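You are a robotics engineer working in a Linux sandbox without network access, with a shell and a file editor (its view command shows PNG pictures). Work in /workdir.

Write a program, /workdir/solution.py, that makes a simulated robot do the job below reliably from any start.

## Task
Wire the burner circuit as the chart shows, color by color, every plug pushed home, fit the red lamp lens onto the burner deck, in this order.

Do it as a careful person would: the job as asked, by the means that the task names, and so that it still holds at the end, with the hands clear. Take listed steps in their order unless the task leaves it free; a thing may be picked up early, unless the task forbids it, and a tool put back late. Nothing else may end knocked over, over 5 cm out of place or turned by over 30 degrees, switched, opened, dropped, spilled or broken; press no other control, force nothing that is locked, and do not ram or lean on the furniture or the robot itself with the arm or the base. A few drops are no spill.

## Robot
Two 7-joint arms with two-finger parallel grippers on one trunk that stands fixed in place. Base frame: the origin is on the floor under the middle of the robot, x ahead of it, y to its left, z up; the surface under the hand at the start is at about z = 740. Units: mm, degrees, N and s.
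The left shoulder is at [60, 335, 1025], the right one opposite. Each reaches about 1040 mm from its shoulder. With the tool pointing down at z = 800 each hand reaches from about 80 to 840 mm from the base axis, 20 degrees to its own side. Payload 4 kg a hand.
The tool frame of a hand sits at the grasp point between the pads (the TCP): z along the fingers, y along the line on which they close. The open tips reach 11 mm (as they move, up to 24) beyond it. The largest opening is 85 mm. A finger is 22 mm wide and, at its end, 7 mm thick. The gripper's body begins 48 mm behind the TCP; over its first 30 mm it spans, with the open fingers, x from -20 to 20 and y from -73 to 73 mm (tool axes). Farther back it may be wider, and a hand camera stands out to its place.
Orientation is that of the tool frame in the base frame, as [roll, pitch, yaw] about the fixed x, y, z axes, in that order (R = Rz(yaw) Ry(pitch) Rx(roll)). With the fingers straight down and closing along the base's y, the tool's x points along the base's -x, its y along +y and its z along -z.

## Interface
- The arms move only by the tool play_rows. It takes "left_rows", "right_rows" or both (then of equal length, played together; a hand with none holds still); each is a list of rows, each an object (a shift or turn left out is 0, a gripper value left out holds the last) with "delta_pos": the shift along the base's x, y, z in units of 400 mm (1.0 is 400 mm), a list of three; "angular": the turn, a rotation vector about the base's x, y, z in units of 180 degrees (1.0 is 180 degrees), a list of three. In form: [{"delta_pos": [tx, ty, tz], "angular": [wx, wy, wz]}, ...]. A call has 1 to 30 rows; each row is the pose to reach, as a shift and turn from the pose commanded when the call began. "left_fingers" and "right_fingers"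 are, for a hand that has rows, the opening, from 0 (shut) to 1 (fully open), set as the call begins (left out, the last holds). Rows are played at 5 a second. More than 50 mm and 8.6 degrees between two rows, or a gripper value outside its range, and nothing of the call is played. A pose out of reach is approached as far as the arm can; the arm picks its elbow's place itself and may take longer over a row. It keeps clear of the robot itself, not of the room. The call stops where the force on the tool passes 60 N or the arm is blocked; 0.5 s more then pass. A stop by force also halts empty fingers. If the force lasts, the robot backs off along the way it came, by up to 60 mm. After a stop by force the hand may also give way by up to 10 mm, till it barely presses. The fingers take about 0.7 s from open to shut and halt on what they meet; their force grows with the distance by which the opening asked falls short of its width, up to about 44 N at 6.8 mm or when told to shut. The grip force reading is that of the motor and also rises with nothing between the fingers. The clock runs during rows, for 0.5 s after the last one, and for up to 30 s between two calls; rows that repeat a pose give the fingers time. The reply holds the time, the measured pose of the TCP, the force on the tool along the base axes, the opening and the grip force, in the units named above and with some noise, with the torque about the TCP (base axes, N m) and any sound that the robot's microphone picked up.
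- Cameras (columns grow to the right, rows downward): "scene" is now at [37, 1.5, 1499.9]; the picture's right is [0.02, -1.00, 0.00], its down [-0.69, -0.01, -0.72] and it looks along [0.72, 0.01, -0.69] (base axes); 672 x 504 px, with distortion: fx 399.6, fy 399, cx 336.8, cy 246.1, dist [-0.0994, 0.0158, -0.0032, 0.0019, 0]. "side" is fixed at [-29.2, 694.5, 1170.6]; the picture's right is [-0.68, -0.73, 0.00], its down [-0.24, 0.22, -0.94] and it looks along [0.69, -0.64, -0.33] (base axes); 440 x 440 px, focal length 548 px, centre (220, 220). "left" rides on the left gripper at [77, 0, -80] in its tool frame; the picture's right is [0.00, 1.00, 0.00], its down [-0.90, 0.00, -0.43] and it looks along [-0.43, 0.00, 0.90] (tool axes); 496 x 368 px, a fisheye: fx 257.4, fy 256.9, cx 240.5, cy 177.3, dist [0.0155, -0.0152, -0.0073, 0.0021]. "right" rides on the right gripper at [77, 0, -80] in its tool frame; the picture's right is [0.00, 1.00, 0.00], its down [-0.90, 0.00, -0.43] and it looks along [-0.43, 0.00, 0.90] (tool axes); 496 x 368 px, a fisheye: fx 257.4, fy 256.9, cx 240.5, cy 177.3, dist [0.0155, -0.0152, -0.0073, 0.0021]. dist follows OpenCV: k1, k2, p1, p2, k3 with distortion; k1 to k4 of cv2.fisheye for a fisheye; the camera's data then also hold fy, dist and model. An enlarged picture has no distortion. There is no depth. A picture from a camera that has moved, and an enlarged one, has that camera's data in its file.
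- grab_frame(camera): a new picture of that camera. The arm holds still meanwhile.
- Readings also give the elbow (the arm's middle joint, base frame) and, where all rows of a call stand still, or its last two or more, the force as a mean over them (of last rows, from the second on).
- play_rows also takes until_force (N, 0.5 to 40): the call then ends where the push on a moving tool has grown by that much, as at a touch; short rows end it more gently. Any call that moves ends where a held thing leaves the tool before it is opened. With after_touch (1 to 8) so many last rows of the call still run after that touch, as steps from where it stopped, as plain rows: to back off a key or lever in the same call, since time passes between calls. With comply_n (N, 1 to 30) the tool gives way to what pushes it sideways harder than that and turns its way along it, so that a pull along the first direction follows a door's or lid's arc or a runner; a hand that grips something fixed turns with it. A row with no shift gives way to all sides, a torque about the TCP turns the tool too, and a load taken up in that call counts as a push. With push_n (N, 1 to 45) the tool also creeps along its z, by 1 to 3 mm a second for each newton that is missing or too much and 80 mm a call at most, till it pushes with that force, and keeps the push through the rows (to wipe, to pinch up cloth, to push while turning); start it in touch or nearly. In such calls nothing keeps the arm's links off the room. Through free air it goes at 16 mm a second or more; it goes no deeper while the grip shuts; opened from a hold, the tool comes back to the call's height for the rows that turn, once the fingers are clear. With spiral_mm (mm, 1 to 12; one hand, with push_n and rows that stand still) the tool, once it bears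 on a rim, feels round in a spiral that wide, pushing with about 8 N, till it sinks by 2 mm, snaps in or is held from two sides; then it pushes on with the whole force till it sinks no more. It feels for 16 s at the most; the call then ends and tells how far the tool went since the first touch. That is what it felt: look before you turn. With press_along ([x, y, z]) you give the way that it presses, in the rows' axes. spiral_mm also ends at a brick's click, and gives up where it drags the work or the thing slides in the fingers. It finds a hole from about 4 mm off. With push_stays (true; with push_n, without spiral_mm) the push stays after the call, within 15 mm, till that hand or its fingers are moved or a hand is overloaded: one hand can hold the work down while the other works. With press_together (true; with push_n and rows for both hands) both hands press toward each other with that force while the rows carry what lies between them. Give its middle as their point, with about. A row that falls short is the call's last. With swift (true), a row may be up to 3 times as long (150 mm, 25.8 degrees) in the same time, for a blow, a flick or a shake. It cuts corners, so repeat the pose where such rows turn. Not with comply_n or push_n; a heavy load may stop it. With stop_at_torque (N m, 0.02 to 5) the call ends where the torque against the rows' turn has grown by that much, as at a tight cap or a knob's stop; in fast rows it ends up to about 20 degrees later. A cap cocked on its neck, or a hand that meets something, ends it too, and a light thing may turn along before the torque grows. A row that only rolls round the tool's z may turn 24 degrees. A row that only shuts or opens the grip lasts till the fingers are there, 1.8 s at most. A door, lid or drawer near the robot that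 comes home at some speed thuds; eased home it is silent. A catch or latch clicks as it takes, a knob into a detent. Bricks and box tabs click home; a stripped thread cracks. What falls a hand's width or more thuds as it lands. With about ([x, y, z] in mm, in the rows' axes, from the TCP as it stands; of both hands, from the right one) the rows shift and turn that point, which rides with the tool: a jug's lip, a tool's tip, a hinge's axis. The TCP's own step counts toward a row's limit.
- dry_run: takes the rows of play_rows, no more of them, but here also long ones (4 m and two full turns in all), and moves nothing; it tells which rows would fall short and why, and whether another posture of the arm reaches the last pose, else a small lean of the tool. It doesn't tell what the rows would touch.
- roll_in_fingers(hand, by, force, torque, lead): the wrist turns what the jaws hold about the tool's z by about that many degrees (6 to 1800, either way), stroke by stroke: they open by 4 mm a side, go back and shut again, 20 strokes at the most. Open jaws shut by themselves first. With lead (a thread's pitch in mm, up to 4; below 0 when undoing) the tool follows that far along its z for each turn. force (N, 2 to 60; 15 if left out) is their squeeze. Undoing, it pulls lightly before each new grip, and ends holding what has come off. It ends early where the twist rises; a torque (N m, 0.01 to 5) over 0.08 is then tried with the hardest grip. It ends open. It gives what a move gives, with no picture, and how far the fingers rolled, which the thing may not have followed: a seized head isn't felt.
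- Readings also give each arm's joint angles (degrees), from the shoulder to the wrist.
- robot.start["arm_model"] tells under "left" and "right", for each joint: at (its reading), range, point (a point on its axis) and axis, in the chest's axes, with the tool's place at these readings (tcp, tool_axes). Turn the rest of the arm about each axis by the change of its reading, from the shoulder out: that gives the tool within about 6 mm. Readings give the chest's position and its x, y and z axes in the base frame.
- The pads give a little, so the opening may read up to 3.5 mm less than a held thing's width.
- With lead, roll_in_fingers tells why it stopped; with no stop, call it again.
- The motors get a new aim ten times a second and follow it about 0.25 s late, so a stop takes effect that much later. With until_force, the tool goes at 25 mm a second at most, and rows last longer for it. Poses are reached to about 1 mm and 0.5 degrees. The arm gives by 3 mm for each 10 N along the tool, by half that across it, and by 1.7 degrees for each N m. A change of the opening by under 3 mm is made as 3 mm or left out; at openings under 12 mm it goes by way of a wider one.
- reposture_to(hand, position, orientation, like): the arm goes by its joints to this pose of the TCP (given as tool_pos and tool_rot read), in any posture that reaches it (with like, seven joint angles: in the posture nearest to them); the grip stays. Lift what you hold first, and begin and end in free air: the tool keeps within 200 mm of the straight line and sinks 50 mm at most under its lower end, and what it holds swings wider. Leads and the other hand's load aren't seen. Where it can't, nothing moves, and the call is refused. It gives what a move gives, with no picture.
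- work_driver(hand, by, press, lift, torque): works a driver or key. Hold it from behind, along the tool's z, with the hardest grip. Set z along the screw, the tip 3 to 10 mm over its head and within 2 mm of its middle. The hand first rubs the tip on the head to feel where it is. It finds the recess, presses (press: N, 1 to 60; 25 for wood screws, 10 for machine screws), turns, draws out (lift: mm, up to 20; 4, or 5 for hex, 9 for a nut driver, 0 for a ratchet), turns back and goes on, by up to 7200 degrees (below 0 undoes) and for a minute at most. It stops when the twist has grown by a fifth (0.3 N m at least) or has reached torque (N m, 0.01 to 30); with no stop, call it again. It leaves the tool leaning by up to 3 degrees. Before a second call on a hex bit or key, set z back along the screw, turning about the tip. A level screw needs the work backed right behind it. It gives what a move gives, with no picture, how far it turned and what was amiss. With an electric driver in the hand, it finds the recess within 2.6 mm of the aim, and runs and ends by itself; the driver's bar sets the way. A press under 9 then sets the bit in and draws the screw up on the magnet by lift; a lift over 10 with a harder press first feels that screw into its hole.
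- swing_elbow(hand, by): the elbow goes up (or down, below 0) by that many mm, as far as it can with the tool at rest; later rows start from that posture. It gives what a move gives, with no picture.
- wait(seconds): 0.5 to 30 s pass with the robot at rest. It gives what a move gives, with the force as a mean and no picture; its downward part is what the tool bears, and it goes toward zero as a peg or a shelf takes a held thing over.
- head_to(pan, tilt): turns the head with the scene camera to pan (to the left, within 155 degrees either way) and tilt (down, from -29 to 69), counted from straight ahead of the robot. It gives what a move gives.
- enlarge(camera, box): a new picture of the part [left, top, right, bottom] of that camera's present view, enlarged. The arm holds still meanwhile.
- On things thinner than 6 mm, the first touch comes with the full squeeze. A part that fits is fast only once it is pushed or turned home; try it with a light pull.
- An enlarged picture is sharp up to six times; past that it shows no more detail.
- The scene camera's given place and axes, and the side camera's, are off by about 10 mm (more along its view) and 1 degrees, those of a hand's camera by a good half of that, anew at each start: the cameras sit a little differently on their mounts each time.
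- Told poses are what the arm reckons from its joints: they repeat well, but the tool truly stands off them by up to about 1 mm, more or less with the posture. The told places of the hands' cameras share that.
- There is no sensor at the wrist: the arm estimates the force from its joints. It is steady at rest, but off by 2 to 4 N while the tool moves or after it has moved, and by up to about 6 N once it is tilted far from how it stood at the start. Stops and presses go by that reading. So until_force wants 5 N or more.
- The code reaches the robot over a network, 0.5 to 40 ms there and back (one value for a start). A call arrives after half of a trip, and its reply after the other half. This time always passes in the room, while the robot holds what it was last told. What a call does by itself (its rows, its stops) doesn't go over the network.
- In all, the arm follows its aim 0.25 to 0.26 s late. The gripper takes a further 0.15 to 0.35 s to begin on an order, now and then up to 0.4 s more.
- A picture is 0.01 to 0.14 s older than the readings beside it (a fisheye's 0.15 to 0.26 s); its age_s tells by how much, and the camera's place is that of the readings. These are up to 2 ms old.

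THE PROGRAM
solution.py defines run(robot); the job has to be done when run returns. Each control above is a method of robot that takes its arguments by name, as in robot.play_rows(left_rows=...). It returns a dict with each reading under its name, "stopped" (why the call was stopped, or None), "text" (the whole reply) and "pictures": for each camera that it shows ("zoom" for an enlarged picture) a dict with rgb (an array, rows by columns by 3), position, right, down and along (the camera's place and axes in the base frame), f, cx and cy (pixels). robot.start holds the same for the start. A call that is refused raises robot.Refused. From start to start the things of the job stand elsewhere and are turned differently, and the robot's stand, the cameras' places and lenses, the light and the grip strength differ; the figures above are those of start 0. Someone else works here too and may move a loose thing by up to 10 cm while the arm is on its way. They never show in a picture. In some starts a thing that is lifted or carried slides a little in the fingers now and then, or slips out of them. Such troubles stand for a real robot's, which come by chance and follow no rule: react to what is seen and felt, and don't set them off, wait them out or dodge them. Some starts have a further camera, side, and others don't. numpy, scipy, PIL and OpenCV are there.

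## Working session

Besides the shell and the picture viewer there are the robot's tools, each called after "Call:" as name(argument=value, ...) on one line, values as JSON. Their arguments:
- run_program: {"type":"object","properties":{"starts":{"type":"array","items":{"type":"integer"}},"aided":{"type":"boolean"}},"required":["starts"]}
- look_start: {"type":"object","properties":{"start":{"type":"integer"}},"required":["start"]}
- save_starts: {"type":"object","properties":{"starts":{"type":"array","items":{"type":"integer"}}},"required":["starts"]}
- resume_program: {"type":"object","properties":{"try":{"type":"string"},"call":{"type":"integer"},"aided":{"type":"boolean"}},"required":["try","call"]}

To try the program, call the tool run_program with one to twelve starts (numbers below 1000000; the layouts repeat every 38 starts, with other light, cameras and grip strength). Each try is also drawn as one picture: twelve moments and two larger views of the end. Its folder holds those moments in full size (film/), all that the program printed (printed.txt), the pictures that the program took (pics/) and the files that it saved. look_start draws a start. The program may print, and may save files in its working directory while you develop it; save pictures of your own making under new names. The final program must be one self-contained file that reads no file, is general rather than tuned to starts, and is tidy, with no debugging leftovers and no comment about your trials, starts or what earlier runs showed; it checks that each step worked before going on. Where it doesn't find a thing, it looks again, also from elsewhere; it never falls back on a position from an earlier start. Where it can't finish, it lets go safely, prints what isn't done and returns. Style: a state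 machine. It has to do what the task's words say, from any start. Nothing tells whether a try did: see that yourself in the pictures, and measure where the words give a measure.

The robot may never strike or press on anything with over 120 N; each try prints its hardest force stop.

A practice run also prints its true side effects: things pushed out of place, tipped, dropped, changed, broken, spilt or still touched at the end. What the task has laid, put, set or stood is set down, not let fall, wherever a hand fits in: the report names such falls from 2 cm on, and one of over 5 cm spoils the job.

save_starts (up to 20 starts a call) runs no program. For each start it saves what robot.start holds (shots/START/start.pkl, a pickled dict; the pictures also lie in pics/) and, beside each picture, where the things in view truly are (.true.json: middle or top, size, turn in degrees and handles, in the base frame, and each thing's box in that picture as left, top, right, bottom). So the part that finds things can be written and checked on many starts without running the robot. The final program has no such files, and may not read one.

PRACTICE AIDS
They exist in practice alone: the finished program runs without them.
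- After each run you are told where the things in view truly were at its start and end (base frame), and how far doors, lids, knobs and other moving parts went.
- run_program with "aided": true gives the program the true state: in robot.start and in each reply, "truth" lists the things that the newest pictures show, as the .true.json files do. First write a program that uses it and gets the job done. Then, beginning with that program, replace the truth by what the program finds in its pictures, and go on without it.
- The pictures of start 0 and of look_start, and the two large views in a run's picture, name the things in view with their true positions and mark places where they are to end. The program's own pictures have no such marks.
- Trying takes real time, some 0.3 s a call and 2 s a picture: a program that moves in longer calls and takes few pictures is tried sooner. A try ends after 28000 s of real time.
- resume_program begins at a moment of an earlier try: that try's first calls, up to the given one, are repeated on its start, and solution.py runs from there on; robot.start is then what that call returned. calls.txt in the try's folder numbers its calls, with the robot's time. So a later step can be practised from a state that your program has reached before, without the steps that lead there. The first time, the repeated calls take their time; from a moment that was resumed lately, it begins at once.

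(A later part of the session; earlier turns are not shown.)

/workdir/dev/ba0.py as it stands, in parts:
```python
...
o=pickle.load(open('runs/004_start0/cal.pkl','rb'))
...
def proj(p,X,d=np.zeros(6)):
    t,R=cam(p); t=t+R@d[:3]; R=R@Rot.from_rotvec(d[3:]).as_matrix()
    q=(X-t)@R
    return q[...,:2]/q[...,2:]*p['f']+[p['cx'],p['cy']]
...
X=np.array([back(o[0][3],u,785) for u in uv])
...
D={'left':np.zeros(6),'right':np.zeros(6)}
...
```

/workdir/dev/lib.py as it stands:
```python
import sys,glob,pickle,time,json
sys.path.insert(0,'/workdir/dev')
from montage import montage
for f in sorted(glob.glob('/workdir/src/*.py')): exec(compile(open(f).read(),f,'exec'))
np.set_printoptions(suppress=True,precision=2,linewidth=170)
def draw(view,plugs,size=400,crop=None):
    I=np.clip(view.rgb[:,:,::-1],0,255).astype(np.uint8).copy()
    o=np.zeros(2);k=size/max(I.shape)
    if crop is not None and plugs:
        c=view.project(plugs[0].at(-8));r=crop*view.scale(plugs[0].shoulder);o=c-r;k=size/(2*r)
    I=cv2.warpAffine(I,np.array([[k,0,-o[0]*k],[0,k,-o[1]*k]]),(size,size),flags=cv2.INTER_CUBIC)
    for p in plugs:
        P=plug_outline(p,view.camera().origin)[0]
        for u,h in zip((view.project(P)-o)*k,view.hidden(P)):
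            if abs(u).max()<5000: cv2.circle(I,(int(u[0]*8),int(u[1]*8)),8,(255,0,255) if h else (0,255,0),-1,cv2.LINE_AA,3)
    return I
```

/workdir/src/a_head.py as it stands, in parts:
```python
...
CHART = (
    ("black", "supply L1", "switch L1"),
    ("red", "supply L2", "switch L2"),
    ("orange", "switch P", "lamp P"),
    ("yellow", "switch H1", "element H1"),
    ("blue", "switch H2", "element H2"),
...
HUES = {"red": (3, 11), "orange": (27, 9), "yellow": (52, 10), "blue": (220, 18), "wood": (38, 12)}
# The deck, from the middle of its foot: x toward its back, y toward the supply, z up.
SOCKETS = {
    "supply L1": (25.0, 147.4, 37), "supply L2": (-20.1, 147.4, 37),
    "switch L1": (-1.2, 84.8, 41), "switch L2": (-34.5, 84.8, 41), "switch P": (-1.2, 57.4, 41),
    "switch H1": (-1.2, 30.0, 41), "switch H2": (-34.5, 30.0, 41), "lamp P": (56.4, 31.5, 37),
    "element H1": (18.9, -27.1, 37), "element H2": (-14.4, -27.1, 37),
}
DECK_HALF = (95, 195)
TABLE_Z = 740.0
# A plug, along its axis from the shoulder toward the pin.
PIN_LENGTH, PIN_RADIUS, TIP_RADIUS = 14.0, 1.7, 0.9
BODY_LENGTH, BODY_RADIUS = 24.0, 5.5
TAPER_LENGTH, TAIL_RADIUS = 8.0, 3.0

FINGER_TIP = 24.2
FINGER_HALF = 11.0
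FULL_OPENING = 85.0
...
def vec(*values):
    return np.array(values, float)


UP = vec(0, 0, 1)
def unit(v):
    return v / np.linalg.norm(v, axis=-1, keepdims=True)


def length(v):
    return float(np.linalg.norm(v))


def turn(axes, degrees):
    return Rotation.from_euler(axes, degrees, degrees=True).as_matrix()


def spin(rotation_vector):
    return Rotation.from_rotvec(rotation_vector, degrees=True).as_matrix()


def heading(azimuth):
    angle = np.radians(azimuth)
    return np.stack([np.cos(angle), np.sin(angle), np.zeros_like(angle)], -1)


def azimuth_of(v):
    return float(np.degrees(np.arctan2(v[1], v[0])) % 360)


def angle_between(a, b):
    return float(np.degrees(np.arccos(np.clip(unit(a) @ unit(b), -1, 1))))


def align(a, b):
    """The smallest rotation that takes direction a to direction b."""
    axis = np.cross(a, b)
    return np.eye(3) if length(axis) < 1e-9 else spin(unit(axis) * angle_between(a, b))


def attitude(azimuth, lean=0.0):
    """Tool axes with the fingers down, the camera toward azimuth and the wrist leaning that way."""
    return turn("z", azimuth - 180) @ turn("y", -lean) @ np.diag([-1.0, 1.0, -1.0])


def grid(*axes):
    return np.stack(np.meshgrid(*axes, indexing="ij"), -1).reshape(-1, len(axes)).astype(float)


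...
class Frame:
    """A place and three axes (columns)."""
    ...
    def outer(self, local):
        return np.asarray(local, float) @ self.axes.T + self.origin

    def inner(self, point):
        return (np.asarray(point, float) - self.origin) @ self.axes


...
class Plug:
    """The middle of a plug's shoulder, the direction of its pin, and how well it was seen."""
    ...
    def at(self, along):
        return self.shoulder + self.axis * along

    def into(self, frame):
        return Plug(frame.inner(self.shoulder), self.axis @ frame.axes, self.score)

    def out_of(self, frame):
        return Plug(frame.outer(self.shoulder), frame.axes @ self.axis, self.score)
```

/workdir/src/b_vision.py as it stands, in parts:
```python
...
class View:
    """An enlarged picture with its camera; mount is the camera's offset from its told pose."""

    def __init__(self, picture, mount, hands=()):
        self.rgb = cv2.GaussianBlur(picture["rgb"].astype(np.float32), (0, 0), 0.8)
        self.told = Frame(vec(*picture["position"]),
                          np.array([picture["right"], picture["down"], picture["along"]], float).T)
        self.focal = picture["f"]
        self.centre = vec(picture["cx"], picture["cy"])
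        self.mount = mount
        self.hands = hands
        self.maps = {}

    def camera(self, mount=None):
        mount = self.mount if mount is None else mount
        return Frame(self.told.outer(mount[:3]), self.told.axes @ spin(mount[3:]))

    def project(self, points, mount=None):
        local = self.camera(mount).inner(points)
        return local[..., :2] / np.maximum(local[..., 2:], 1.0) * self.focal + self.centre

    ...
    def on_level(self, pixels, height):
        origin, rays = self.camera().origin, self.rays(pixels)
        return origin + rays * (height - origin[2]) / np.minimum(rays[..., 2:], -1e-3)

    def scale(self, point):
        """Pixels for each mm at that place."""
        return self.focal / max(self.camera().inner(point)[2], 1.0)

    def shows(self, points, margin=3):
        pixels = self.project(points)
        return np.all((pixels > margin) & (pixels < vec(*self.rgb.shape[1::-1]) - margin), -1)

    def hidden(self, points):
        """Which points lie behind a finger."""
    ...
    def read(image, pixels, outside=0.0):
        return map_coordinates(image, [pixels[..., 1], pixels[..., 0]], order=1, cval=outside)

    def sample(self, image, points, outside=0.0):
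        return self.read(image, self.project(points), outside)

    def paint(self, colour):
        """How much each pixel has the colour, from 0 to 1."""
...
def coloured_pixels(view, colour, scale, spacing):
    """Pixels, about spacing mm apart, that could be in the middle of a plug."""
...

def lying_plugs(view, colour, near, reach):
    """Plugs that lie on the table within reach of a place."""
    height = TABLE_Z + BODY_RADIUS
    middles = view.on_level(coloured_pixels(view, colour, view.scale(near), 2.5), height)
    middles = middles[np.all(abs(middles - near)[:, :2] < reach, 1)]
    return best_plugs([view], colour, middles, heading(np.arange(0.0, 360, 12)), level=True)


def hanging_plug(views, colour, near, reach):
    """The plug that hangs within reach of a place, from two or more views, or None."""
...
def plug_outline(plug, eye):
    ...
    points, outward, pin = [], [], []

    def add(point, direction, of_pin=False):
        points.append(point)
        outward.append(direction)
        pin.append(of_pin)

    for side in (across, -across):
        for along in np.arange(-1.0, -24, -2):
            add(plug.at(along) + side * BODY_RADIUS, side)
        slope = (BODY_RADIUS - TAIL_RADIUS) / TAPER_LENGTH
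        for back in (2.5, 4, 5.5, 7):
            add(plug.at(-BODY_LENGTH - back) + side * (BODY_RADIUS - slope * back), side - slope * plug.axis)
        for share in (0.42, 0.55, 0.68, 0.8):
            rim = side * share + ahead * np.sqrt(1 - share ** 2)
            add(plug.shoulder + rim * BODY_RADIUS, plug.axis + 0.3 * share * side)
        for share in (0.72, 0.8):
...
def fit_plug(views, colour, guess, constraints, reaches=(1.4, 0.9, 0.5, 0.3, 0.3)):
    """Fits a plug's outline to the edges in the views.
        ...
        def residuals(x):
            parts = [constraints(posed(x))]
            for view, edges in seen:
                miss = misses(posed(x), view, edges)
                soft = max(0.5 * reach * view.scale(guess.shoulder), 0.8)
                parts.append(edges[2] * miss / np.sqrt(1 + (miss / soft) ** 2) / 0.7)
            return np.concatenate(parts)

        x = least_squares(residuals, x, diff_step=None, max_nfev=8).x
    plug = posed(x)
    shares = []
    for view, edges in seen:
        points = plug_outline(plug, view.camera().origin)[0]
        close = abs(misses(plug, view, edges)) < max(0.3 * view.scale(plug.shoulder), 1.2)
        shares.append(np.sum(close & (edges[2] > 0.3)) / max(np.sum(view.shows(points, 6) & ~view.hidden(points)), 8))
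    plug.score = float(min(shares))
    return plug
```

```bash
cd /workdir && cat > /tmp/ba1.py <<'E'
exec(open('dev/ba0.py').read().split("for n,x in zip(names")[0])
def res(x):
    Y=x[:30].reshape(10,3);d={'left':x[30:36],'right':x[36:42]};out=[];e=x[42:].reshape(-1,3)
    for i,j,u in obs:
        p=o[i][3];out.append((proj(p,Y[j]+e[i],d[o[i][0]])-u)/.25)
    out.append(e.ravel()/.6)
    out.append(np.array([(Y[2:4,1].mean()-Y[5:7,1].mean()-56)*100]))
    return np.concatenate(out)
s=least_squares(res,np.r_[X.ravel(),D['left'],D['right'],np.zeros(48)],loss='soft_l1',f_scale=2)
x=s.x;Y=x[:30].reshape(10,3)
for n,y in zip(names,Y): print(n,(y-[648,-5,0]).round(2).tolist())
print(x[30:33].round(2).tolist(),np.degrees(x[33:36]).round(2).tolist(),x[36:39].round(2).tolist(),np.degrees(x[39:42]).round(2).tolist());print(x[42:].reshape(-1,3).T.round(1),np.median(abs(s.fun))*.25)
E
python /tmp/ba1.py
```

```text
141 0.15633919123689566 0.5290904404856889
155 0.15165547727197293 0.470078837755233
155 0.13982244226897933 0.49269374822899015
155 0.1634899570608752 0.515431425832091
sL1 [26.16, 149.54, 778.37]
sL2 [-19.85, 149.57, 778.38]
wL1 [0.1, 85.59, 782.53]
wL2 [-33.9, 85.6, 782.5]
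wP [0.11, 57.59, 782.52]
wH1 [0.08, 29.59, 782.57]
wH2 [-33.91, 29.61, 782.41]
lP [59.05, 31.56, 778.66]
eH1 [21.14, -28.44, 778.49]
eH2 [-12.95, -28.36, 778.58]
[-2.98, -0.84, 2.18] [-0.01, -0.64, 0.04] [4.02, -2.51, -5.98] [0.33, -0.17, 0.36]
[[-0.1 -0.  -0.2 -0.1 -0.1 -0.4 -0.1  0.   0.3  0.3  0.1  0.2  0.4 -0.7
   0.1  0.5]
 [-0.1 -0.6 -0.2  0.1  0.1  0.2  0.2  0.1 -0.  -0.3 -0.3  0.1  0.2  0.4
   0.   0. ]
 [ 0.   0.   0.1  0.2 -0.1 -0.  -0.2 -0.1 -0.2 -0.   0.3  0.   0.1 -0.4
   0.1  0.1]] 0.05013803694191665
```

```bash
cd /workdir && sed -i 's/^M=dict.*/M=dict(left=vec(-2.98,-0.84,2.18,-0.01,-0.64,0.04),right=vec(4.02,-2.51,-5.98,0.33,-0.17,0.36))/' dev/p1.py dev/p2.py && python - <<'E'
s=open('src/a_head.py').read()
a=s.index('SOCKETS = {');b=s.index('DECK_HALF')
s=s[:a]+'''SOCKETS = {
    "supply L1": (26, 150, 38.5), "supply L2": (-20, 150, 38.5),
    "switch L1": (0, 86, 42.5), "switch L2": (-34, 86, 42.5), "switch P": (0, 58, 42.5),
    "switch H1": (0, 30, 42.5), "switch H2": (-34, 30, 42.5), "lamp P": (59, 32, 38.5),
    "element H1": (21, -28, 38.5), "element H2": (-13, -28, 38.5),
}
'''+s[b:]
open('src/a_head.py','w').write(s)
E
python dev/p2.py
```

```text
0.9989102024119347 [-0.78  0.77  0.5 ]
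0.9999996183812618 [-1.77  1.7  -0.5 ]
0.9972230421503385 [0.23 0.28 0.5 ]
0.9965849503378073 [-0.82  0.4   0.5 ]
0.9901240345835686 [-1.24 -0.83  0.5 ]
{'PIN_LENGTH': np.float64(13.67), 'PIN_RADIUS': np.float64(1.72), 'BODY_LENGTH': np.float64(24.15), 'BODY_RADIUS': np.float64(5.38), 'TAPER_LENGTH': np.float64(8.05), 'TAIL_RADIUS': np.float64(3.14)}
{'PIN_LENGTH': np.float64(13.65), 'PIN_RADIUS': np.float64(1.72), 'BODY_LENGTH': np.float64(24.19), 'BODY_RADIUS': np.float64(5.37), 'TAPER_LENGTH': np.float64(8.0), 'TAIL_RADIUS': np.float64(3.17)}
{'PIN_LENGTH': np.float64(13.65), 'PIN_RADIUS': np.float64(1.72), 'BODY_LENGTH': np.float64(24.18), 'BODY_RADIUS': np.float64(5.37), 'TAPER_LENGTH': np.float64(8.01), 'TAIL_RADIUS': np.float64(3.17)}
black 0 6 7.0 [ 3.47  1.69 -1.25] 0.97
black 0 5 6.7 [ 3.    1.24 -1.24] 0.71
black 0 17 16.5 [ 0.03 -0.71  1.29] 0.98
black 0 15 15.4 [-0.09 -0.01  1.15] 0.78
black 1 90 89.2 [-0.27  1.03 -0.44] 1.00
red 0 7 6.0 [ 0.64 -0.91  0.49] 1.00
red 0 6 5.7 [-0.49 -0.88  0.92] 0.71
red 0 16 15.8 [-0.16 -0.14  0.16] 0.97
red 0 12 12.2 [ 0.94 -0.59  0.29] 0.80
red 1 90 88.2 [-1.09  1.64 -2.27] 0.88
orange 0 18 12.2 [-1.19  0.67  1.09] 0.93
orange 0 15 15.2 [0.49 0.18 0.28] 0.80
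orange 1 90 91.6 [-0.24 -0.91  3.18] 0.97
yellow 0 7 6.6 [ 0.46 -0.13  1.09] 0.97
yellow 0 6 6.5 [ 0.14 -0.39  0.87] 0.82
yellow 0 17 14.4 [-2.02 -2.54  1.2 ] 0.97
yellow 0 14 14.6 [ 1.36  0.19 -0.03] 0.79
yellow 1 90 93.1 [-0.54  2.35  3.8 ] 0.97
blue 0 6 6.7 [ 1.94 -1.45  0.01] 0.97
blue 0 6 7.0 [ 2.13 -1.28 -0.84] 0.84
blue 0 18 16.6 [-1.14 -1.81  1.66] 0.97
blue 0 15 15.3 [ 0.82 -0.48  0.51] 0.78
blue 1 90 89.4 [-0.05 -0.62  0.18] 0.93
```

```bash
cd /workdir && python - <<'E'
s=open('src/a_head.py').read()
s=s.replace('PIN_LENGTH, PIN_RADIUS, TIP_RADIUS = 14.0, 1.7, 0.9','PIN_LENGTH, PIN_RADIUS, TIP_RADIUS = 13.7, 1.72, 0.9')
s=s.replace('BODY_LENGTH, BODY_RADIUS = 24.0, 5.5','BODY_LENGTH, BODY_RADIUS = 24.2, 5.4').replace('TAIL_RADIUS = 8.0, 3.0','TAIL_RADIUS = 8.0, 3.2')
open('src/a_head.py','w').write(s)
s=open('src/b_vision.py').read()
s=s.replace('np.arange(-1.0, -24, -2)','np.arange(-1.0, -BODY_LENGTH, -2)').replace(', diff_step=None','')
s=s.replace('''    def __init__(self, picture, mount, hands=()):
''','''    def __init__(self, name, picture, mount, hands=()):
        self.name = name
''')
s=s.replace('''def lying_plugs(view, colour, near, reach):
    """Plugs that lie on the table within reach of a place."""
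    height = TABLE_Z + BODY_RADIUS
    middles = view.on_level(coloured_pixels(view, colour, view.scale(near), 2.5), height)
''','''def lying_plugs(view, colour, near, reach):
    """Plugs that lie level at the height of a place and within reach of it."""
    middles = view.on_level(coloured_pixels(view, colour, view.scale(near), 2.5), near[2])
''')
open('src/b_vision.py','w').write(s)
E
cat > src/c_deck.py <<'E'

# ---------------------------------------------------------------- the deck in pictures

def deck_rim(inset, height):
    x, y = DECK_HALF[0] - inset, DECK_HALF[1] - inset
    return np.concatenate([grid((-x, x), np.linspace(-y, y, 14), (height,)),
                           grid(np.linspace(-x, x, 7), (-y, y), (height,))])


# Colour, weight and probes in the deck's frame: its wooden border, the black switch, the white blocks.
DECK_PROBES = (
    ("wood", 1.0, deck_rim(6, 12)),
    ("wood", -0.6, deck_rim(-16, 0)),
    ("wood", -0.4, deck_rim(30, 14)),
    ("black", 0.6, grid((-48, -17, 8), (22, 44, 72, 94), (42,))),
    ("black", -0.6, np.concatenate([grid((-25, 4, 28), (-40, -18), (38,)), grid((55,), (20, 50, 80), (38,))])),
)


def find_deck(view):
    """The deck's frame as far as one picture from afar tells it, or None."""
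    def rate(poses):
        cos, sin = np.cos(np.radians(poses[:, 2:])), np.sin(np.radians(poses[:, 2:]))
        total = 0
        for colour, weight, probes in DECK_PROBES:
            x, y, z = probes.T
            points = np.stack([poses[:, :1] + cos * x - sin * y, poses[:, 1:2] + sin * x + cos * y,
                               TABLE_Z + z + 0 * cos], -1)
            total = total + weight * view.sample(maps[colour], points).mean(1)
        return total

    blur = 3.0 * view.scale(vec(600, 0, TABLE_Z))
    maps = {colour: cv2.GaussianBlur(view.paint(colour), (0, 0), blur) for colour in ("wood", "black")}
    poses = grid(np.arange(380, 780, 9), np.arange(-270, 270, 9), np.arange(-12, 13, 4))
    best = poses[rate(poses).argmax()]
    poses = best + grid(np.arange(-8, 9, 2), np.arange(-8, 9, 2), np.arange(-3, 3.1, 0.75))
    scores = rate(poses)
    x, y, yaw = poses[scores.argmax()]
    return Frame(vec(x, y, TABLE_Z), turn("z", yaw)) if scores.max() > 0.5 else None


def find_sockets(view, deck, reach, slack):
    """The pixel of each socket that shows clearly.

    All may be off their places in the deck's frame by up to reach together and by slack each.
    """
    density, rim = 4, 12
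    radius = np.hypot(*np.meshgrid(*[np.arange(-rim, rim + 1) / density] * 2))
    ring = cv2.GaussianBlur((radius > 2.15).astype(np.float32), (0, 0), 1.3)
    mask = (radius < 2.95).astype(np.float32)
    cells, play = int((reach + slack) * density), int(slack * density)
    steps = np.arange(-cells - rim, cells + rim + 1) / density
    patch = grid(steps, steps, (0,)).reshape(len(steps), len(steps), 3)
    grey = view.grey()
    matches = {}
    for name, local in SOCKETS.items():
        place = deck.outer(local)
        if view.shows(place, 8) and not view.hidden(place[None])[0]:
            flat = view.sample(grey, place + patch).astype(np.float32)
            match = cv2.matchTemplate(flat, ring, cv2.TM_CCOEFF_NORMED, mask=mask)
            matches[name] = np.nan_to_num(match, posinf=0, neginf=0).clip(0, 1)
    if not matches:
        return {}
    window = np.ones((2 * play + 1,) * 2, np.uint8)
    votes = sum(cv2.dilate(match, window) ** 4 for match in matches.values())
    common = np.unravel_index(cv2.GaussianBlur(votes, (0, 0), play / 2).argmax(), votes.shape)
    low = np.maximum(np.array(common) - play, 1)
    found = {}
    for name, match in matches.items():
        part = match[:-1, :-1][low[0]:common[0] + play + 1, low[1]:common[1] + play + 1]
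        if part.size == 0 or part.max() < 0.78:
            continue
        row, column = low + np.unravel_index(part.argmax(), part.shape)
        fine = [np.clip(0.5 * (c - a) / (2 * b - a - c + 1e-6), -1, 1)
                for a, b, c in (match[row - 1:row + 2, column], match[row, column - 1:column + 2])]
        shift = vec(row + fine[0] - cells, column + fine[1] - cells, 0) / density
        found[name] = view.project(deck.outer(SOCKETS[name]) + shift)
    return found


def adjust(sightings, deck, mounts):
    """Fits the deck's frame and the cameras' mounts to the sockets seen.

    The mounts are changed in place. Gives the frame and the usual miss in pixels.
    """
    names = list(mounts)
    doubt = np.concatenate([vec(10, 10, 15, 1, 1, 1) * (1.0 if name == "scene" else 0.6) for name in names])

    def unpack(x):
        cameras = dict(zip(names, x[4:4 + len(doubt)].reshape(-1, 6)))
        return Frame(x[:3], turn("z", x[3])), cameras, x[4 + len(doubt):].reshape(-1, 3)

    def misses(x):
        frame, cameras, sags = unpack(x)
        return np.concatenate([
            view.project(frame.outer([SOCKETS[name] for name in seen]) + sag, cameras[view.name]) - list(seen.values())
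            for (view, seen), sag in zip(sightings, sags)]).ravel()

    def residuals(x):
        miss = misses(x)
        return np.concatenate([np.sign(miss) * np.sqrt(np.log1p(miss ** 2)) / 0.3, [(x[2] - TABLE_Z) / 5],
                               x[4:4 + len(doubt)] / doubt, x[4 + len(doubt):] / 0.5])

    x = np.concatenate([deck.origin, [azimuth_of(deck.axes[:, 0])], *mounts.values(), np.zeros(3 * len(sightings))])
    x = least_squares(lambda x: np.concatenate([misses(x) / 3, residuals(x)[-len(x) + 3:]]), x, max_nfev=8).x
    x = least_squares(residuals, x, max_nfev=15).x
    frame, cameras, _ = unpack(x)
    for name in names:
        mounts[name][:] = cameras[name]
    return frame, float(np.median(abs(misses(x))))


def socket_shift(view, deck, near):
    """By how much, across the line of sight to near, the sockets show off their places; None if unseen."""
    seen = find_sockets(view, deck, 2.0, 0.8)
    if not seen:
        return None
    places = deck.outer([SOCKETS[name] for name in seen])
    pixels = np.array(list(seen.values()))
    weights = 1 / (1 + np.linalg.norm(places - near, axis=1, keepdims=True) / 40)

    def residuals(shift):
        return np.concatenate([((view.project(places + shift) - pixels) * weights).ravel(), shift / 1.5])

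    return least_squares(residuals, np.zeros(3), loss="soft_l1", max_nfev=10).x

E
cat > src/e_robot.py <<'E'

# ---------------------------------------------------------------- the robot

class Trouble(Exception):
    """A step did not come out as it should."""


class Arm:
    """One arm: its readings, its geometry and what it holds."""

    def __init__(self, body, name):
        start = body.reply
        model = start["arm_model"][name]
        self.body, self.name = body, name
        self.side = 1 if name == "left" else -1
        self.azimuth = 180 - 40 * self.side
        self.joints_at = vec(*model["at"])
        self.pivots = np.array(model["point"]) + start["chest position"]
        self.hinges = unit(np.array(model["axis"], float))
        self.tool_at = Frame(vec(*model["tcp"]) + start["chest position"], np.array(model["tool_axes"], float).T)
        self.wrist = self.tool_at.inner(self.pivots[5])
        self.plug = None
        self.upright = False

    @property
    def tool(self):
        reply = self.body.reply
        return Frame(vec(*reply[self.name + "_tool_pos"]), turn("xyz", reply[self.name + "_tool_rot"]))

    @property
    def opening(self):
        return self.body.reply[self.name + "_grip_width"]

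    @property
    def force(self):
        return vec(*self.body.reply[self.name + "_ft_force"])

    def shifted(self, shift):
        return Frame(self.tool.origin + shift, self.tool.axes)

    def stretch(self, pose):
        """The distance from shoulder to wrist in a pose."""
        return length(pose.outer(self.wrist) - self.pivots[1])

    def eased(self, pose, about, limit=700):
        """The pose, leaned toward the shoulder round a point till the arm's stretch is within limit."""
        hinge = unit(np.cross(UP, self.pivots[1] - about))
        for lean in range(46):
            axes = spin(hinge * lean)
            leaned = Frame(about + axes @ (pose.origin - about), axes @ pose.axes)
            if self.stretch(leaned) <= limit:
                break
        return leaned

    def forward(self, joints):
        """The tool's frame and the joints' pivots and hinges at these joint angles."""
        axes, shift, pivots, hinges = np.eye(3), np.zeros(3), [], []
        for pivot, hinge, step in zip(self.pivots, self.hinges, spin(self.hinges * (joints - self.joints_at)[:, None])):
            pivots.append(axes @ pivot + shift)
            hinges.append(axes @ hinge)
            shift, axes = shift + axes @ (pivot - step @ pivot), axes @ step
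        return Frame(axes @ self.tool_at.origin + shift, axes @ self.tool_at.axes), np.array(pivots), np.array(hinges)

    def posture(self, pose, style):
        """Joint angles for a pose, with the elbow drawn toward the style's place."""
        elbow, joints = vec(*style[0]) * [1, self.side, 1], vec(*style[1])
        for remaining in range(80, 0, -1):
            tool, pivots, hinges = self.forward(joints)
            error = np.concatenate([(pose.origin - tool.origin) / 300,
                                    Rotation.from_matrix(pose.axes @ tool.axes.T).as_rotvec()])
            jacobian = np.vstack([np.cross(hinges, tool.origin - pivots).T / 300, hinges.T])
            inverse = jacobian.T @ np.linalg.inv(jacobian @ jacobian.T + 1e-4 * np.eye(6))
            step = inverse @ error
            if remaining > 8:
                pull = np.cross(hinges, pivots[3] - pivots) @ (elbow - pivots[3]) / 300 ** 2
                pull[3:] = 0
                step += 0.4 * (pull - inverse @ jacobian @ pull)
            joints = joints + np.degrees(step * min(1, 0.3 / max(1e-9, abs(step).max())))
        return joints


# Postures: where the left elbow is drawn to (the right one opposite), and joint angles to search from.
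ELBOW_OUT = ((250, 850, 1150), (0, 70, -70, 100, 100, 60, 90))
ELBOW_UP = ((200, 500, 1500), (0, 50, -20, 90, 0, 60, 60))


class Body:
    """The robot's controls, in terms of poses and views."""

    def __init__(self, robot):
        self.robot, self.reply = robot, robot.start
        self.left, self.right = self.arms = Arm(self, "left"), Arm(self, "right")
        self.mounts = {name: np.zeros(6) for name in ("scene", "left", "right")}
        self.lenses = dict(robot.start["pictures"])
        self.eyes = {}
        for arm in self.arms:
            told = View(arm.name, self.lenses[arm.name], None).told
            self.eyes[arm.name] = Frame(arm.tool.inner(told.origin), arm.tool.axes.T @ told.axes)

    def other(self, arm):
        return self.right if arm is self.left else self.left

    def call(self, control, **arguments):
        try:
            self.reply = getattr(self.robot, control)(**arguments)
        except self.robot.Refused as refusal:
            raise Trouble(f"{control} was refused: {refusal}") from refusal
        return self.reply

    def wait(self, seconds):
        self.call("wait", seconds=seconds)

    def play(self, goals, step=40.0, rest=0, opening=None, **options):
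        """Moves the arms straight toward their goals, step mm a row, in one call."""
        ways = {arm: (goal.origin - arm.tool.origin,
                      Rotation.from_matrix(goal.axes @ arm.tool.axes.T).as_rotvec(degrees=True))
                for arm, goal in goals.items()}
        count = int(np.ceil(max(max(length(shift) / step, length(swing) / 8, 1) for shift, swing in ways.values())))
        count = min(count, 30 - rest)
        shares = np.minimum(np.arange(1, count + rest + 1) / count, 1)
        for arm, (shift, swing) in ways.items():
            options[arm.name + "_rows"] = [{"delta_pos": (shift * share / 400).tolist(),
                                            "angular": (swing * share / 180).tolist()} for share in shares]
            if opening is not None:
                options[arm.name + "_fingers"] = opening / FULL_OPENING
        return self.call("play_rows", **options)

    def move(self, goals, **options):
        """Like play, but the goals have to be reached."""
        self.play(goals, **options)
        for arm, goal in goals.items():
            if length(arm.tool.origin - goal.origin) > 12:
                raise Trouble(f"the {arm.name} arm fell short of its goal")

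    def settle(self, arm, goal):
        """Takes up what little is left between the tool and its goal."""
        for _ in range(2):
            if length(arm.tool.origin - goal.origin) > 0.35:
                self.move({arm: goal}, step=6, rest=1)

    def grip(self, arm, opening):
        self.play({arm: arm.tool}, rest=3, opening=opening)

    def travel(self, arm, goal, style=ELBOW_OUT):
        """Takes an arm through free air to a pose in a well-placed posture."""
        self.call("reposture_to", hand=arm.name, position=goal.origin.tolist(),
                  orientation=Rotation.from_matrix(goal.axes).as_euler("xyz", degrees=True).tolist(),
                  like=arm.posture(goal, style).tolist())

    def turn_head(self, point):
        sight = point - self.lenses["scene"]["position"]
        self.call("head_to", pan=float(np.degrees(np.arctan2(sight[1], sight[0]))),
                  tilt=float(min(np.degrees(np.arctan2(-sight[2], length(sight[:2]))), 68)))
        self.lenses["scene"] = self.call("grab_frame", camera="scene")["pictures"]["scene"]

    def look(self, name, point, radius):
        """An enlarged view of what lies within radius of a point."""
        lens = self.lenses[name]
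        if name == "scene":
            local = View(name, lens, self.mounts[name]).camera().inner(point)
            off = length(local[:2]) / local[2]
            off *= 1 + lens["dist"][0] * off ** 2
        else:
            local = self.eyes[name].inner(getattr(self, name).tool.inner(point))
            off = np.arctan2(length(local[:2]), local[2])
        size = vec(*lens["rgb"].shape[1::-1])
        half = np.clip(lens["f"] * radius / length(local), size[0] / 13, size[1] / 2)
        middle = vec(lens["cx"], lens["cy"]) + lens["f"] * off * unit(local[:2] + 1e-9)
        middle = np.clip(middle, half, size - half)
        box = np.concatenate([middle - half, middle + half]).round().astype(int).tolist()
        picture = self.call("enlarge", camera=name, box=box)["pictures"]["zoom"]
        return View(name, picture, self.mounts[name], [(arm.tool, arm.opening) for arm in self.arms])

    def aiming(self, arm, point, axes, distance):
        """The pose with these axes from which the hand's camera sees a point clear of the fingers."""
        return Frame(point - axes @ (self.eyes[arm.name].origin + unit(vec(-0.3, 0, 1)) * distance), axes)

E
cat > src/f_job.py <<'E'

# ---------------------------------------------------------------- the job

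LEAN = 30
HANG_HEIGHT = 1080
HANG_DROP = 235
# Toward which side of the deck the wrist leans over a socket, so that the hand clears the plugs already in.
LEAN_TOWARD = {"supply L1": 145, "supply L2": 145, "switch P": 190, "switch H1": 180, "switch H2": 175}


def holding(plug, azimuth):
    """The tool pose that holds a plug just behind its shoulder, with the pin ahead of the fingers."""
    tilt = align(-UP, plug.axis)
    axes = tilt @ attitude(azimuth, LEAN)
    corner = plug.at(-5) + tilt @ heading(azimuth) * 5
    return Frame(corner - axes @ vec(FINGER_HALF, 0, FINGER_TIP), axes)


def presenting(held, shoulder, azimuth):
    """The tool pose that puts a held plug's shoulder at a place with the pin straight down."""
    axes = attitude(azimuth, LEAN)
    axes = align(axes @ held.axis, -UP) @ axes
    return Frame(shoulder - axes @ held.shoulder, axes)


def clutter(view, points):
    """The share of the points that lie on something other than the bare table."""
    return float(np.max([view.sample(view.paint(colour), points) for colour in ("black", *HUES)], 0).mean())


class Job:
    """The state machine: each state is a method that gives the next state."""

    def __init__(self, robot):
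        self.body = Body(robot)
        self.deck = None
        self.wires = list(CHART)
        self.seated = set()
        self.lens_fitted = False
        self.leads = []
        self.target = None
        self.holder = None
        self.setbacks = 0

    # -- places

    @property
    def colour(self):
        return self.wires[0][0]

    def socket_name(self, arm):
        return self.wires[0][1 if arm.side > 0 else 2]

    def socket(self, arm):
        return self.deck.outer(SOCKETS[self.socket_name(arm)])

    def lean_over(self, arm):
        return LEAN_TOWARD.get(self.socket_name(arm), arm.azimuth) + azimuth_of(self.deck.axes[:, 0])

    def bench(self, height, sideways=0.0):
        """The place in front of the deck where the hands pass the wire between them."""
        x, y, _ = self.deck.origin
        return vec(max(x - 170, 370), max(y - 140, -180) + sideways, height)

    def hanging_pose(self, arm):
        axes = attitude(arm.azimuth, LEAN)
        return Frame(self.bench(HANG_HEIGHT) + heading(arm.azimuth) * 55 - axes[:, 2] * 22, axes)

    def park(self, arm):
        pose = Frame(vec(400, 330 * arm.side, 1020), attitude(arm.azimuth, LEAN))
        if length(arm.tool.origin - pose.origin) > 20:
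            if arm.tool.origin[2] < 900:
                self.body.play({arm: arm.shifted(UP * (930 - arm.tool.origin[2]))})
            self.body.travel(arm, pose)

    # -- the deck

    def survey(self):
        body = self.body
        for arm in body.arms:
            self.park(arm)
        for sideways in (0, 150, -150):
            middle = vec(580, sideways, TABLE_Z)
            body.turn_head(middle)
            self.deck = find_deck(body.look("scene", middle, 380))
            if self.deck is not None:
                return self.calibrate
        raise Trouble("the burner deck is not to be seen")

    def calibrate(self):
        """Looks at the sockets from many sides to learn where the deck and the cameras really are."""
        body = self.body
        middle = self.deck.outer((5, 60, 40))
        views = [body.look("scene", middle, 130)]
        for arm in body.arms:
            for index, (swing, lean, distance) in enumerate(
                    ((0, 20, 260), (-25, 30, 200), (10, 30, 190), (45, 30, 220), (45, 8, 220))):
                pose = body.aiming(arm, middle, attitude(arm.azimuth + swing * arm.side, lean), distance)
                pose = arm.eased(pose, middle)
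                if index == 0:
                    body.travel(arm, pose)
                body.play({arm: pose}, rest=2, opening=0)
                views.append(body.look(arm.name, middle, 115))
            self.park(arm)
        for reach, slack in ((35, 3.0), (4, 2.0), (1, 1.0)):
            sightings = [(view, find_sockets(view, self.deck, reach, slack)) for view in views]
            sightings = [(view, seen) for view, seen in sightings if len(seen) >= 5]
            if any(sum(view.name == arm.name for view, _ in sightings) < 3 for arm in body.arms):
                raise Trouble("the sockets are not to be seen")
            self.deck, miss = adjust(sightings, self.deck, body.mounts)
        if miss > 0.6:
            raise Trouble("the views of the sockets do not agree")
        return self.find_wire

    # -- from the table into the hands

    def find_wire(self):
        """Looks over the table for plugs of the colour in turn."""
        body = self.body
        for arm in body.arms:
            self.park(arm)
        found = []
        for sideways in (310, -310):
            middle = self.deck.outer((0, sideways, BODY_RADIUS))
            body.turn_head(middle)
            found += lying_plugs(body.look("scene", middle, 240), self.colour, middle, 330)
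        self.leads = sorted(found, key=lambda plug: -plug.score)[:3]
        return self.inspect_wire

    def inspect_wire(self):
        """Takes a near look at the most promising place and picks the plug that is best to take."""
        body = self.body
        if not self.leads:
            raise Trouble(f"the {self.colour} wire is not to be seen")
        lead = self.leads.pop(0)
        place = lead.at(-12)
        arm = body.left if place[1] > self.deck.origin[1] else body.right
        self.park(body.other(arm))
        pose = arm.eased(body.aiming(arm, place, attitude(180 + 90 * arm.side), 250), place, 680)
        body.travel(arm, pose, ELBOW_UP)
        body.grip(arm, 22)
        view = body.look(arm.name, place, 120)
        plugs = [plug for plug in lying_plugs(view, self.colour, place, 130) if plug.score > 0.7]
        if not plugs:
            return self.inspect_wire

        def cost(plug):
            across = np.cross(UP, plug.axis)
            prints = grid(np.arange(-24, 1, 2), (-19, -16, -13, -10, 10, 13, 16, 19))
            points = plug.shoulder + prints[:, :1] * plug.axis + prints[:, 1:] * across - UP * 3
            stretch = arm.stretch(Frame(plug.at(-12) + UP * 20, attitude(0)))
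            return 4 * clutter(view, points) + max(stretch - 690, 0) / 120 + stretch / 2000 - plug.score

        self.holder, self.target = arm, min(plugs, key=cost)
        return self.lift_wire

    def lift_wire(self):
        body, arm = self.body, self.holder

        def grasp(plug):
            middle = plug.at(-12)
            pose = Frame(middle + UP * (FINGER_TIP - 4.2), attitude(azimuth_of(plug.axis)))
            pose = arm.eased(pose, middle, 722)
            lowest = pose.outer(grid((-FINGER_HALF, FINGER_HALF), (-15, 15), (FINGER_TIP,)))[:, 2].min()
            return Frame(pose.origin + UP * (middle[2] - 4.4 - lowest), pose.axes)

        plug = self.target
        pose = grasp(plug)
        body.move({arm: Frame(pose.origin - pose.axes[:, 2] * 30 + heading(180) * 0, pose.axes)}, rest=2)
        view = body.look(arm.name, plug.at(-10), 45)
        plugs = [other for other in lying_plugs(view, self.colour, plug.at(-12), 12) if other.score > 0.6]
        if not plugs:
            self.leads = [plug]
            return self.inspect_wire
        height = plug.shoulder[2]
        plug = fit_plug([view], self.colour, plugs[0],
                        lambda fit: vec((fit.shoulder[2] - height) / 0.5, fit.axis[2] / 0.02))
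        pose = grasp(plug)
        body.move({arm: Frame(pose.origin + UP * 12, pose.axes)}, step=10)
        body.play({arm: pose}, step=3, until_force=8)
        body.grip(arm, 0)
        if not 8.5 < arm.opening < 12.5:
            body.grip(arm, 22)
            body.play({arm: arm.shifted(UP * 60)}, step=20)
            raise Trouble(f"the {self.colour} plug was missed")
        arm.plug, arm.upright = plug.into(arm.tool), False
        body.play({arm: arm.eased(arm.shifted(UP * 50), arm.tool.origin + UP * 50, 715)}, step=15)
        high = vec(min(plug.shoulder[0], 720), plug.shoulder[1], HANG_HEIGHT)
        body.play({arm: arm.eased(Frame(high, arm.tool.axes), high, 700)}, step=25)
        self.check_holds()
        front = vec(self.bench(0)[0], high[1], HANG_HEIGHT + 20)
        body.play({arm: Frame(front, arm.tool.axes)}, step=30)
        self.check_holds()
        body.travel(arm, self.hanging_pose(arm))
        return self.catch_plug

    def check_holds(self):
        """Raises Trouble if a plug has left a hand."""
        lost = [arm for arm in self.body.arms if arm.plug is not None and arm.opening < 5]
        for arm in lost:
            arm.plug = None
        if lost:
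            raise Trouble(f"a {self.colour} plug slipped out")

    def sight_hanging(self, arm):
        """Finds the plug that hangs from the other hand, once it has stopped swinging."""
        body = self.body
        expected = Plug(self.bench(HANG_HEIGHT - HANG_DROP), -UP)
        near = expected.at(-12)
        poses = [body.aiming(arm, near, attitude(arm.azimuth + swing * arm.side, LEAN), 240) for swing in (-14, 16)]
        body.move({arm: poses[0]}, rest=2, opening=FULL_OPENING)
        for _ in range(4):
            body.wait(1.5)
            views = [body.look(arm.name, near, 100)]
            poses.reverse()
            body.move({arm: poses[0]}, rest=2)
            views.append(body.look(arm.name, near, 100))
            self.check_holds()
            guess = hanging_plug(views, self.colour, near, 95)
            if guess is not None and guess.score > 0.7:
                plug = fit_plug(views, self.colour, guess, lambda fit: (fit.shoulder - guess.shoulder) / 5)
                if plug.score > 0.55:
                    return plug, views[0]
        raise Trouble(f"the hanging {self.colour} plug is not to be seen")

    def catch_plug(self):
        """The free hand takes the plug that hangs from the holder."""
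        body = self.body
        arm = body.other(self.holder)
        self.check_holds()
        plug, far = self.sight_hanging(arm)
        pose = holding(plug, arm.azimuth)
        back = pose.axes @ vec(0.7, 0, -0.7)
        body.move({arm: Frame(pose.origin + back * 40, pose.axes)}, step=25, rest=2, opening=36)
        guess = plug
        plug = fit_plug([far, body.look(arm.name, plug.at(-10), 40)], self.colour, guess,
                        lambda fit: (fit.shoulder - guess.shoulder) / 2)
        pose = holding(plug, arm.azimuth)
        body.move({arm: pose}, step=10, rest=1)
        body.settle(arm, pose)
        body.grip(arm, 0)
        if not 8.5 < arm.opening < 12.5:
            body.grip(arm, 45)
            body.play({arm: arm.shifted(back * 60)}, step=20)
            raise Trouble(f"the hanging {self.colour} plug was missed")
        held = plug.into(arm.tool)
        arm.plug, arm.upright = Plug(held.shoulder * [1, 0, 1], unit(held.axis * [1, 0, 1])), True
        return self.measure_plugs if self.holder.upright else self.change_over

    def change_over(self):
        """The hand that has its plug upright rises; the other sinks and lets its plug hang."""
        body, old = self.body, self.holder
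        new = body.other(old)
        aside = vec(0, old.side, 0)
        body.move({old: old.shifted(aside * 50 - UP * 100), new: new.shifted(UP * 110 - aside * 70)}, step=25)
        low = self.bench(HANG_HEIGHT - 165, 70 * old.side) - old.tool.axes[:, 2] * 22
        body.move({old: Frame(low, old.tool.axes), new: self.hanging_pose(new)}, step=25, rest=1)
        self.check_holds()
        body.grip(old, 45)
        old.plug = None
        body.move({old: old.shifted(heading(old.azimuth) * 50 - old.tool.axes[:, 2] * 50)}, step=25)
        self.holder = new
        return self.catch_plug

    def fit_held(self, arm, views, doubt=3.0):
        """Fits the plug between an arm's fingers, starting from where it was last known to be."""
        tool, known = arm.tool, arm.plug

        def constraints(fit):
            local = fit.into(tool)
            return np.concatenate([(local.shoulder - known.shoulder) / vec(doubt, 0.6, doubt),
                                   (local.axis - known.axis) / vec(doubt / 30, 0.02, doubt / 30)])

        return fit_plug(views, self.colour, known.out_of(tool), constraints).into(tool)

    def measure_plugs(self):
        """Holds the plugs side by side, so that each is seen by both hands' cameras."""
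        body, high = self.body, self.holder
        low = body.other(high)
        aside = vec(0, high.side, 0)
        body.move({high: high.shifted(aside * 50 - UP * 80), low: low.shifted(UP * 80 - aside * 70)}, step=25)
        body.move({arm: presenting(arm.plug, self.bench(900, 45 * arm.side), arm.azimuth) for arm in body.arms},
                  step=25, rest=3)
        self.check_holds()
        for arm in body.arms:
            place = arm.plug.out_of(arm.tool)
            own = body.look(arm.name, place.at(-9), 32)
            arm.plug = self.fit_held(arm, [own])
            arm.plug = self.fit_held(arm, [own, body.look(body.other(arm).name, place.at(0), 28)])
        return self.insert_plug

    # -- into the sockets

    def insert_plug(self):
        body = self.body
        waiting = [arm for arm in body.arms if arm.plug is not None]
        arm = min(waiting, key=lambda arm: not self.socket_name(arm).startswith(("supply", "lamp", "element")))
        other = body.other(arm)
        socket, azimuth = self.socket(arm), self.lean_over(arm)

        def over(shift):
            return presenting(arm.plug, socket + shift, azimuth)

        if other.plug is not None:
            for shift in (vec(-20, 0, 130), vec(0, 0, 28)):
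                beside = socket + vec(-30, 150 * other.side, max(shift[2], 80))
                body.move({arm: over(shift), other: presenting(other.plug, beside, other.azimuth)}, step=25, rest=1)
                self.check_holds()
        else:
            body.move({arm: over(vec(-40, 0, 100))}, step=20)
            body.move({arm: over(UP * 28)}, step=15, rest=1)
        body.wait(0.5)
        self.check_holds()
        view = body.look(arm.name, socket + UP * 18, 60)
        arm.plug = self.fit_held(arm, [view], doubt=0.3)
        shift = socket_shift(view, self.deck, socket)
        socket = socket + (0 if shift is None else shift)
        body.move({arm: over(UP * (PIN_LENGTH + 3))}, step=6, rest=1)
        body.settle(arm, over(UP * (PIN_LENGTH + 3)))
        snapped = False
        body.play({arm: over(UP * 7)}, step=1.5, until_force=7)
        for force in (16, 26, 36):
            reply = body.play({arm: over(-UP * force / 3.5)}, step=1.5, until_force=force)
            snapped = "snap" in str(reply.get("heard"))
            if snapped:
                break
        body.wait(0.5)
        body.grip(arm, 20)
        arm.plug = None
        self.seated.add(self.socket_name(arm))
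        body.move({arm: arm.shifted(heading(azimuth) * 50 - arm.tool.axes[:, 2] * 50)}, step=15)
        body.move({arm: arm.shifted(vec(-60, 150 * arm.side, 100))}, step=30)
        if other.plug is not None:
            return self.insert_plug
        self.wires.pop(0)
        return self.find_wire if self.wires else None

    def run(self):
        state = self.survey
        while state is not None:
            state = state()


def run(robot):
    Job(robot).run()
E
cat > dev/hooks.py <<'E'


# ================= development hooks (not part of the final program) =================
import pickle as _pk, time as _tm, traceback as _tb, os as _os
np.set_printoptions(suppress=True, precision=1, linewidth=200)
_D = dict(n=0, truth=[], job=None, pic=0)
def _log(*a):
    with open('log.txt', 'a') as f: print(*a, file=f)
_call = Body.call
def _hcall(self, control, **kw):
    _D['n'] += 1
    try: r = _call(self, control, **kw)
    except Trouble as e:
        _log('  #%d REFUSED' % _D['n'], e); raise
    if control in ('enlarge', 'grab_frame'):
        _D['truth'] = r.get('truth', []); return r
    if control == 'head_to': return r
    ex = {k[:40]: str(v)[:70] for k, v in r.items() if k not in self.robot.start and 'allow' not in k and 'mean force' not in k}
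    s = '  #%d %.0fs %s' % (_D['n'], r['clock'], control[:4])
    for arm in self.arms:
        if arm.name + '_rows' in kw or kw.get('hand') == arm.name or (control == 'wait' and arm.plug is not None):
            s += ' %s%s F%s w%.1f' % (arm.name[0].upper(), arm.tool.origin, arm.force.round(), arm.opening)
            if control == 'reposture_to': s += ' q%s' % np.round(r[arm.name + '_joint angles']).astype(int)
            elif arm.plug is not None and _D['job'].wires and arm.upright:
                d = arm.plug.out_of(arm.tool).shoulder - _D['job'].socket(arm)
                if length(d) < 35: s += ' REL%s' % d
    _log(s, {k: v for k, v in kw.items() if k in ('until_force', 'push_n', 'spiral_mm')} or '', ex or '', 'STOP ' + str(r['stopped'])[:60] if r['stopped'] else '')
    return r
Body.call = _hcall
_look = Body.look
def _hlook(self, name, point, radius):
    v = _look(self, name, point, radius); v.n = _D['n']; v.truth = _D['truth']
    _os.makedirs('v', exist_ok=True)
    _pk.dump(dict(name=name, picture=self.reply['pictures']['zoom'], mount=v.mount.copy(), truth=v.truth, point=point,
                  hands=[(t.origin, t.axes, o) for t, o in v.hands], state=_D.get('state'),
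                  colour=_D['job'].colour if _D['job'].wires else None,
                  deck=None if _D['job'].deck is None else (_D['job'].deck.origin, _D['job'].deck.axes)), open('v/%04d.pkl' % v.n, 'wb'))
    return v
Body.look = _hlook
def _vs(view, colour, p):
    T = [t for t in view.truth if t['name'] == colour + ' bullet plug']
    s = '%s tilt %.1f az %.0f s%.2f' % (p.at(-9), angle_between(p.axis, -UP), azimuth_of(p.axis), p.score)
    if T:
        t = min(T, key=lambda t: length(p.at(-9) - t['centre'])); s += ' err%s truetilt %d' % (p.at(-9) - t['centre'], t['tilt'])
    return s
def _wrap(name, show):
    f = globals()[name]
    def g(*a, **k):
        t = _tm.process_time(); r = f(*a, **k); _log('   >', name, '%.1fs' % (_tm.process_time() - t), show(r, *a)); return r
    globals()[name] = g
def _keep(views, r):
    with open('fits.pkl', 'ab') as f: _pk.dump(([v.n for v in views], [(p.shoulder, p.axis, p.score) for p in r]), f)
    return [v.n for v in views]
_wrap('fit_plug', lambda r, views, c, *a: '%s %s' % (_keep(views, [r]), _vs(views[-1], c, r)))
_wrap('hanging_plug', lambda r, views, c, *a: r and '%s %s' % ([v.n for v in views], _vs(views[-1], c, r)))
_wrap('lying_plugs', lambda r, view, c, *a: '%s %s' % (_keep([view], r), ' | '.join(_vs(view, c, p) for p in r[:3])))
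_wrap('find_deck', lambda r, *a: r and (r.origin, azimuth_of(r.axes[:, 0])))
_wrap('adjust', lambda r, s, d, m: (r[0].origin, round(azimuth_of(r[0].axes[:, 0]), 2), round(r[1], 2), [len(x[1]) for x in s], m))
_wrap('socket_shift', lambda r, v, *a: (v.n, r))
def _state(name):
    f = getattr(Job, name)
    def g(self, *a):
        _D['job'] = self; _D['state'] = name; _log('==', name, self.wires[0][0] if self.wires else '', 'after #%d' % _D['n'])
        try: return f(self, *a)
        except Exception as e:
            _log('!! TROUBLE', name, e if isinstance(e, Trouble) else _tb.format_exc()); raise
    g.__name__ = name; setattr(Job, name, g)
for _n in 'survey calibrate find_wire inspect_wire lift_wire catch_plug change_over measure_plugs insert_plug check_wire unplug recover find_lens lift_lens fit_lens check_lens find_lamp finish'.split():
    if hasattr(Job, _n): _state(_n)
E
cat > build.sh <<'E'
#!/bin/bash
# build.sh [final|extra.py]
cd /workdir
if [ "$1" = final ]; then cat src/*.py > solution.py; else cat src/*.py dev/hooks.py $1 > solution.py; fi
python -c "import ast;ast.parse(open('solution.py').read())" && python -m pyflakes solution.py 2>/dev/null | head
E
chmod +x build.sh && ./build.sh && python -c "import solution"
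```

```text
(no output)
```

Call:
run_program(starts=[0], aided=true)

```text
start 0: the program crashed; ended at 11 s after 5 calls; force stops 0; side effects: none; picture: runs/010_start0/film.png
truly, at the start (base frame, mm): black wire middle [826.0, 325.0, 743.0]; black bullet plug middle [778.0, 247.0, 745.0], turned 157.0 degrees; black bullet plug middle [820.0, 234.0, 745.0], turned -13.0 degrees; red wire middle [657.0, 303.0, 743.0]; red bullet plug middle [639.0, 214.0, 745.0], turned 179.0 degrees; red bullet plug middle [683.0, 216.0, 745.0], turned 12.0 degrees; orange wire middle [504.0, 259.0, 743.0]; orange bullet plug middle [437.0, 197.0, 745.0], turned -26.0 degrees; orange bullet plug middle [474.0, 173.0, 745.0], turned -30.0 degrees; yellow wire middle [729.0, -335.0, 743.0]; yellow bullet plug middle [690.0, -252.0, 745.0], turned 15.0 degrees; yellow bullet plug middle [733.0, -243.0, 745.0], turned 15.0 degrees; blue wire middle [611.0, -397.0, 743.0]; blue bullet plug middle [578.0, -312.0, 745.0], turned 171.0 degrees; blue bullet plug middle [621.0, -307.0, 745.0], turned 19.0 degrees; burner deck middle [648.0, -5.0, 764.0], turned -90.0 degrees
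truly, at the end (base frame, mm): black wire middle [826.0, 325.0, 743.0]; black bullet plug middle [778.0, 247.0, 745.0], turned 157.0 degrees; black bullet plug middle [820.0, 234.0, 745.0], turned -13.0 degrees; red wire middle [657.0, 303.0, 743.0]; red bullet plug middle [639.0, 214.0, 745.0], turned 179.0 degrees; red bullet plug middle [683.0, 216.0, 745.0], turned 12.0 degrees; orange wire middle [504.0, 259.0, 743.0]; orange bullet plug middle [437.0, 197.0, 745.0], turned -26.0 degrees; orange bullet plug middle [474.0, 173.0, 745.0], turned -30.0 degrees; yellow wire middle [729.0, -335.0, 743.0]; yellow bullet plug middle [690.0, -252.0, 745.0], turned 15.0 degrees; yellow bullet plug middle [733.0, -243.0, 745.0], turned 15.0 degrees; blue wire middle [611.0, -397.0, 743.0]; blue bullet plug middle [578.0, -312.0, 745.0], turned 171.0 degrees; blue bullet plug middle [621.0, -307.0, 745.0], turned 19.0 degrees; burner deck middle [648.0, -5.0, 764.0], turned -90.0 degrees
Traceback (most recent call last):
  File "solution.py", line 1044, in run
    Job(robot).run()
    ~~~~~~~~~~~~~~^^
  File "solution.py", line 1040, in run
    state = state()
  File "solution.py", line 1108, in g
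    try: return f(self, *a)
                ~^^^^^^^^^^
  File "solution.py", line 784, in survey
    self.deck = find_deck(body.look("scene", middle, 380))
                          ~~~~~~~~~^^^^^^^^^^^^^^^^^^^^^^
  File "solution.py", line 1076, in _hlook
    v = _look(self, name, point, radius); v.n = _D['n']; v.truth = _D['truth']
  File "solution.py", line 694, in look
    return View(name, picture, self.mounts[name], [(arm.tool, arm.opening) for arm in self.arms])
                                                    ^^^^^^^^
  File "solution.py", line 550, in tool
    return Frame(vec(*reply[self.name + "_tool_pos"]), turn("xyz", reply[self.name + "_tool_rot"]))
                      ~~~~~^^^^^^^^^^^^^^^^^^^^^^^^^
KeyError: 'left_tool_pos'
```

```bash
cd /workdir && python - <<'E'
s=open('src/e_robot.py').read()
s=s.replace('''            self.reply = getattr(self.robot, control)(**arguments)
''','''            reply = getattr(self.robot, control)(**arguments)
''').replace('''from refusal
        return self.reply
''','''from refusal
        if "left_tool_pos" in reply:
            self.reply = reply
        return reply
''')
open('src/e_robot.py','w').write(s)
s=open('dev/hooks.py').read()
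s=s.replace("_D['truth'] = r.get('truth', []); return r","_D['truth'] = r.get('truth', []); _D['pic'] = r['pictures'].get('zoom'); return r").replace("picture=self.reply['pictures']['zoom']","picture=_D['pic']")
open('dev/hooks.py','w').write(s)
E
./build.sh
```

```text
(no output)
```

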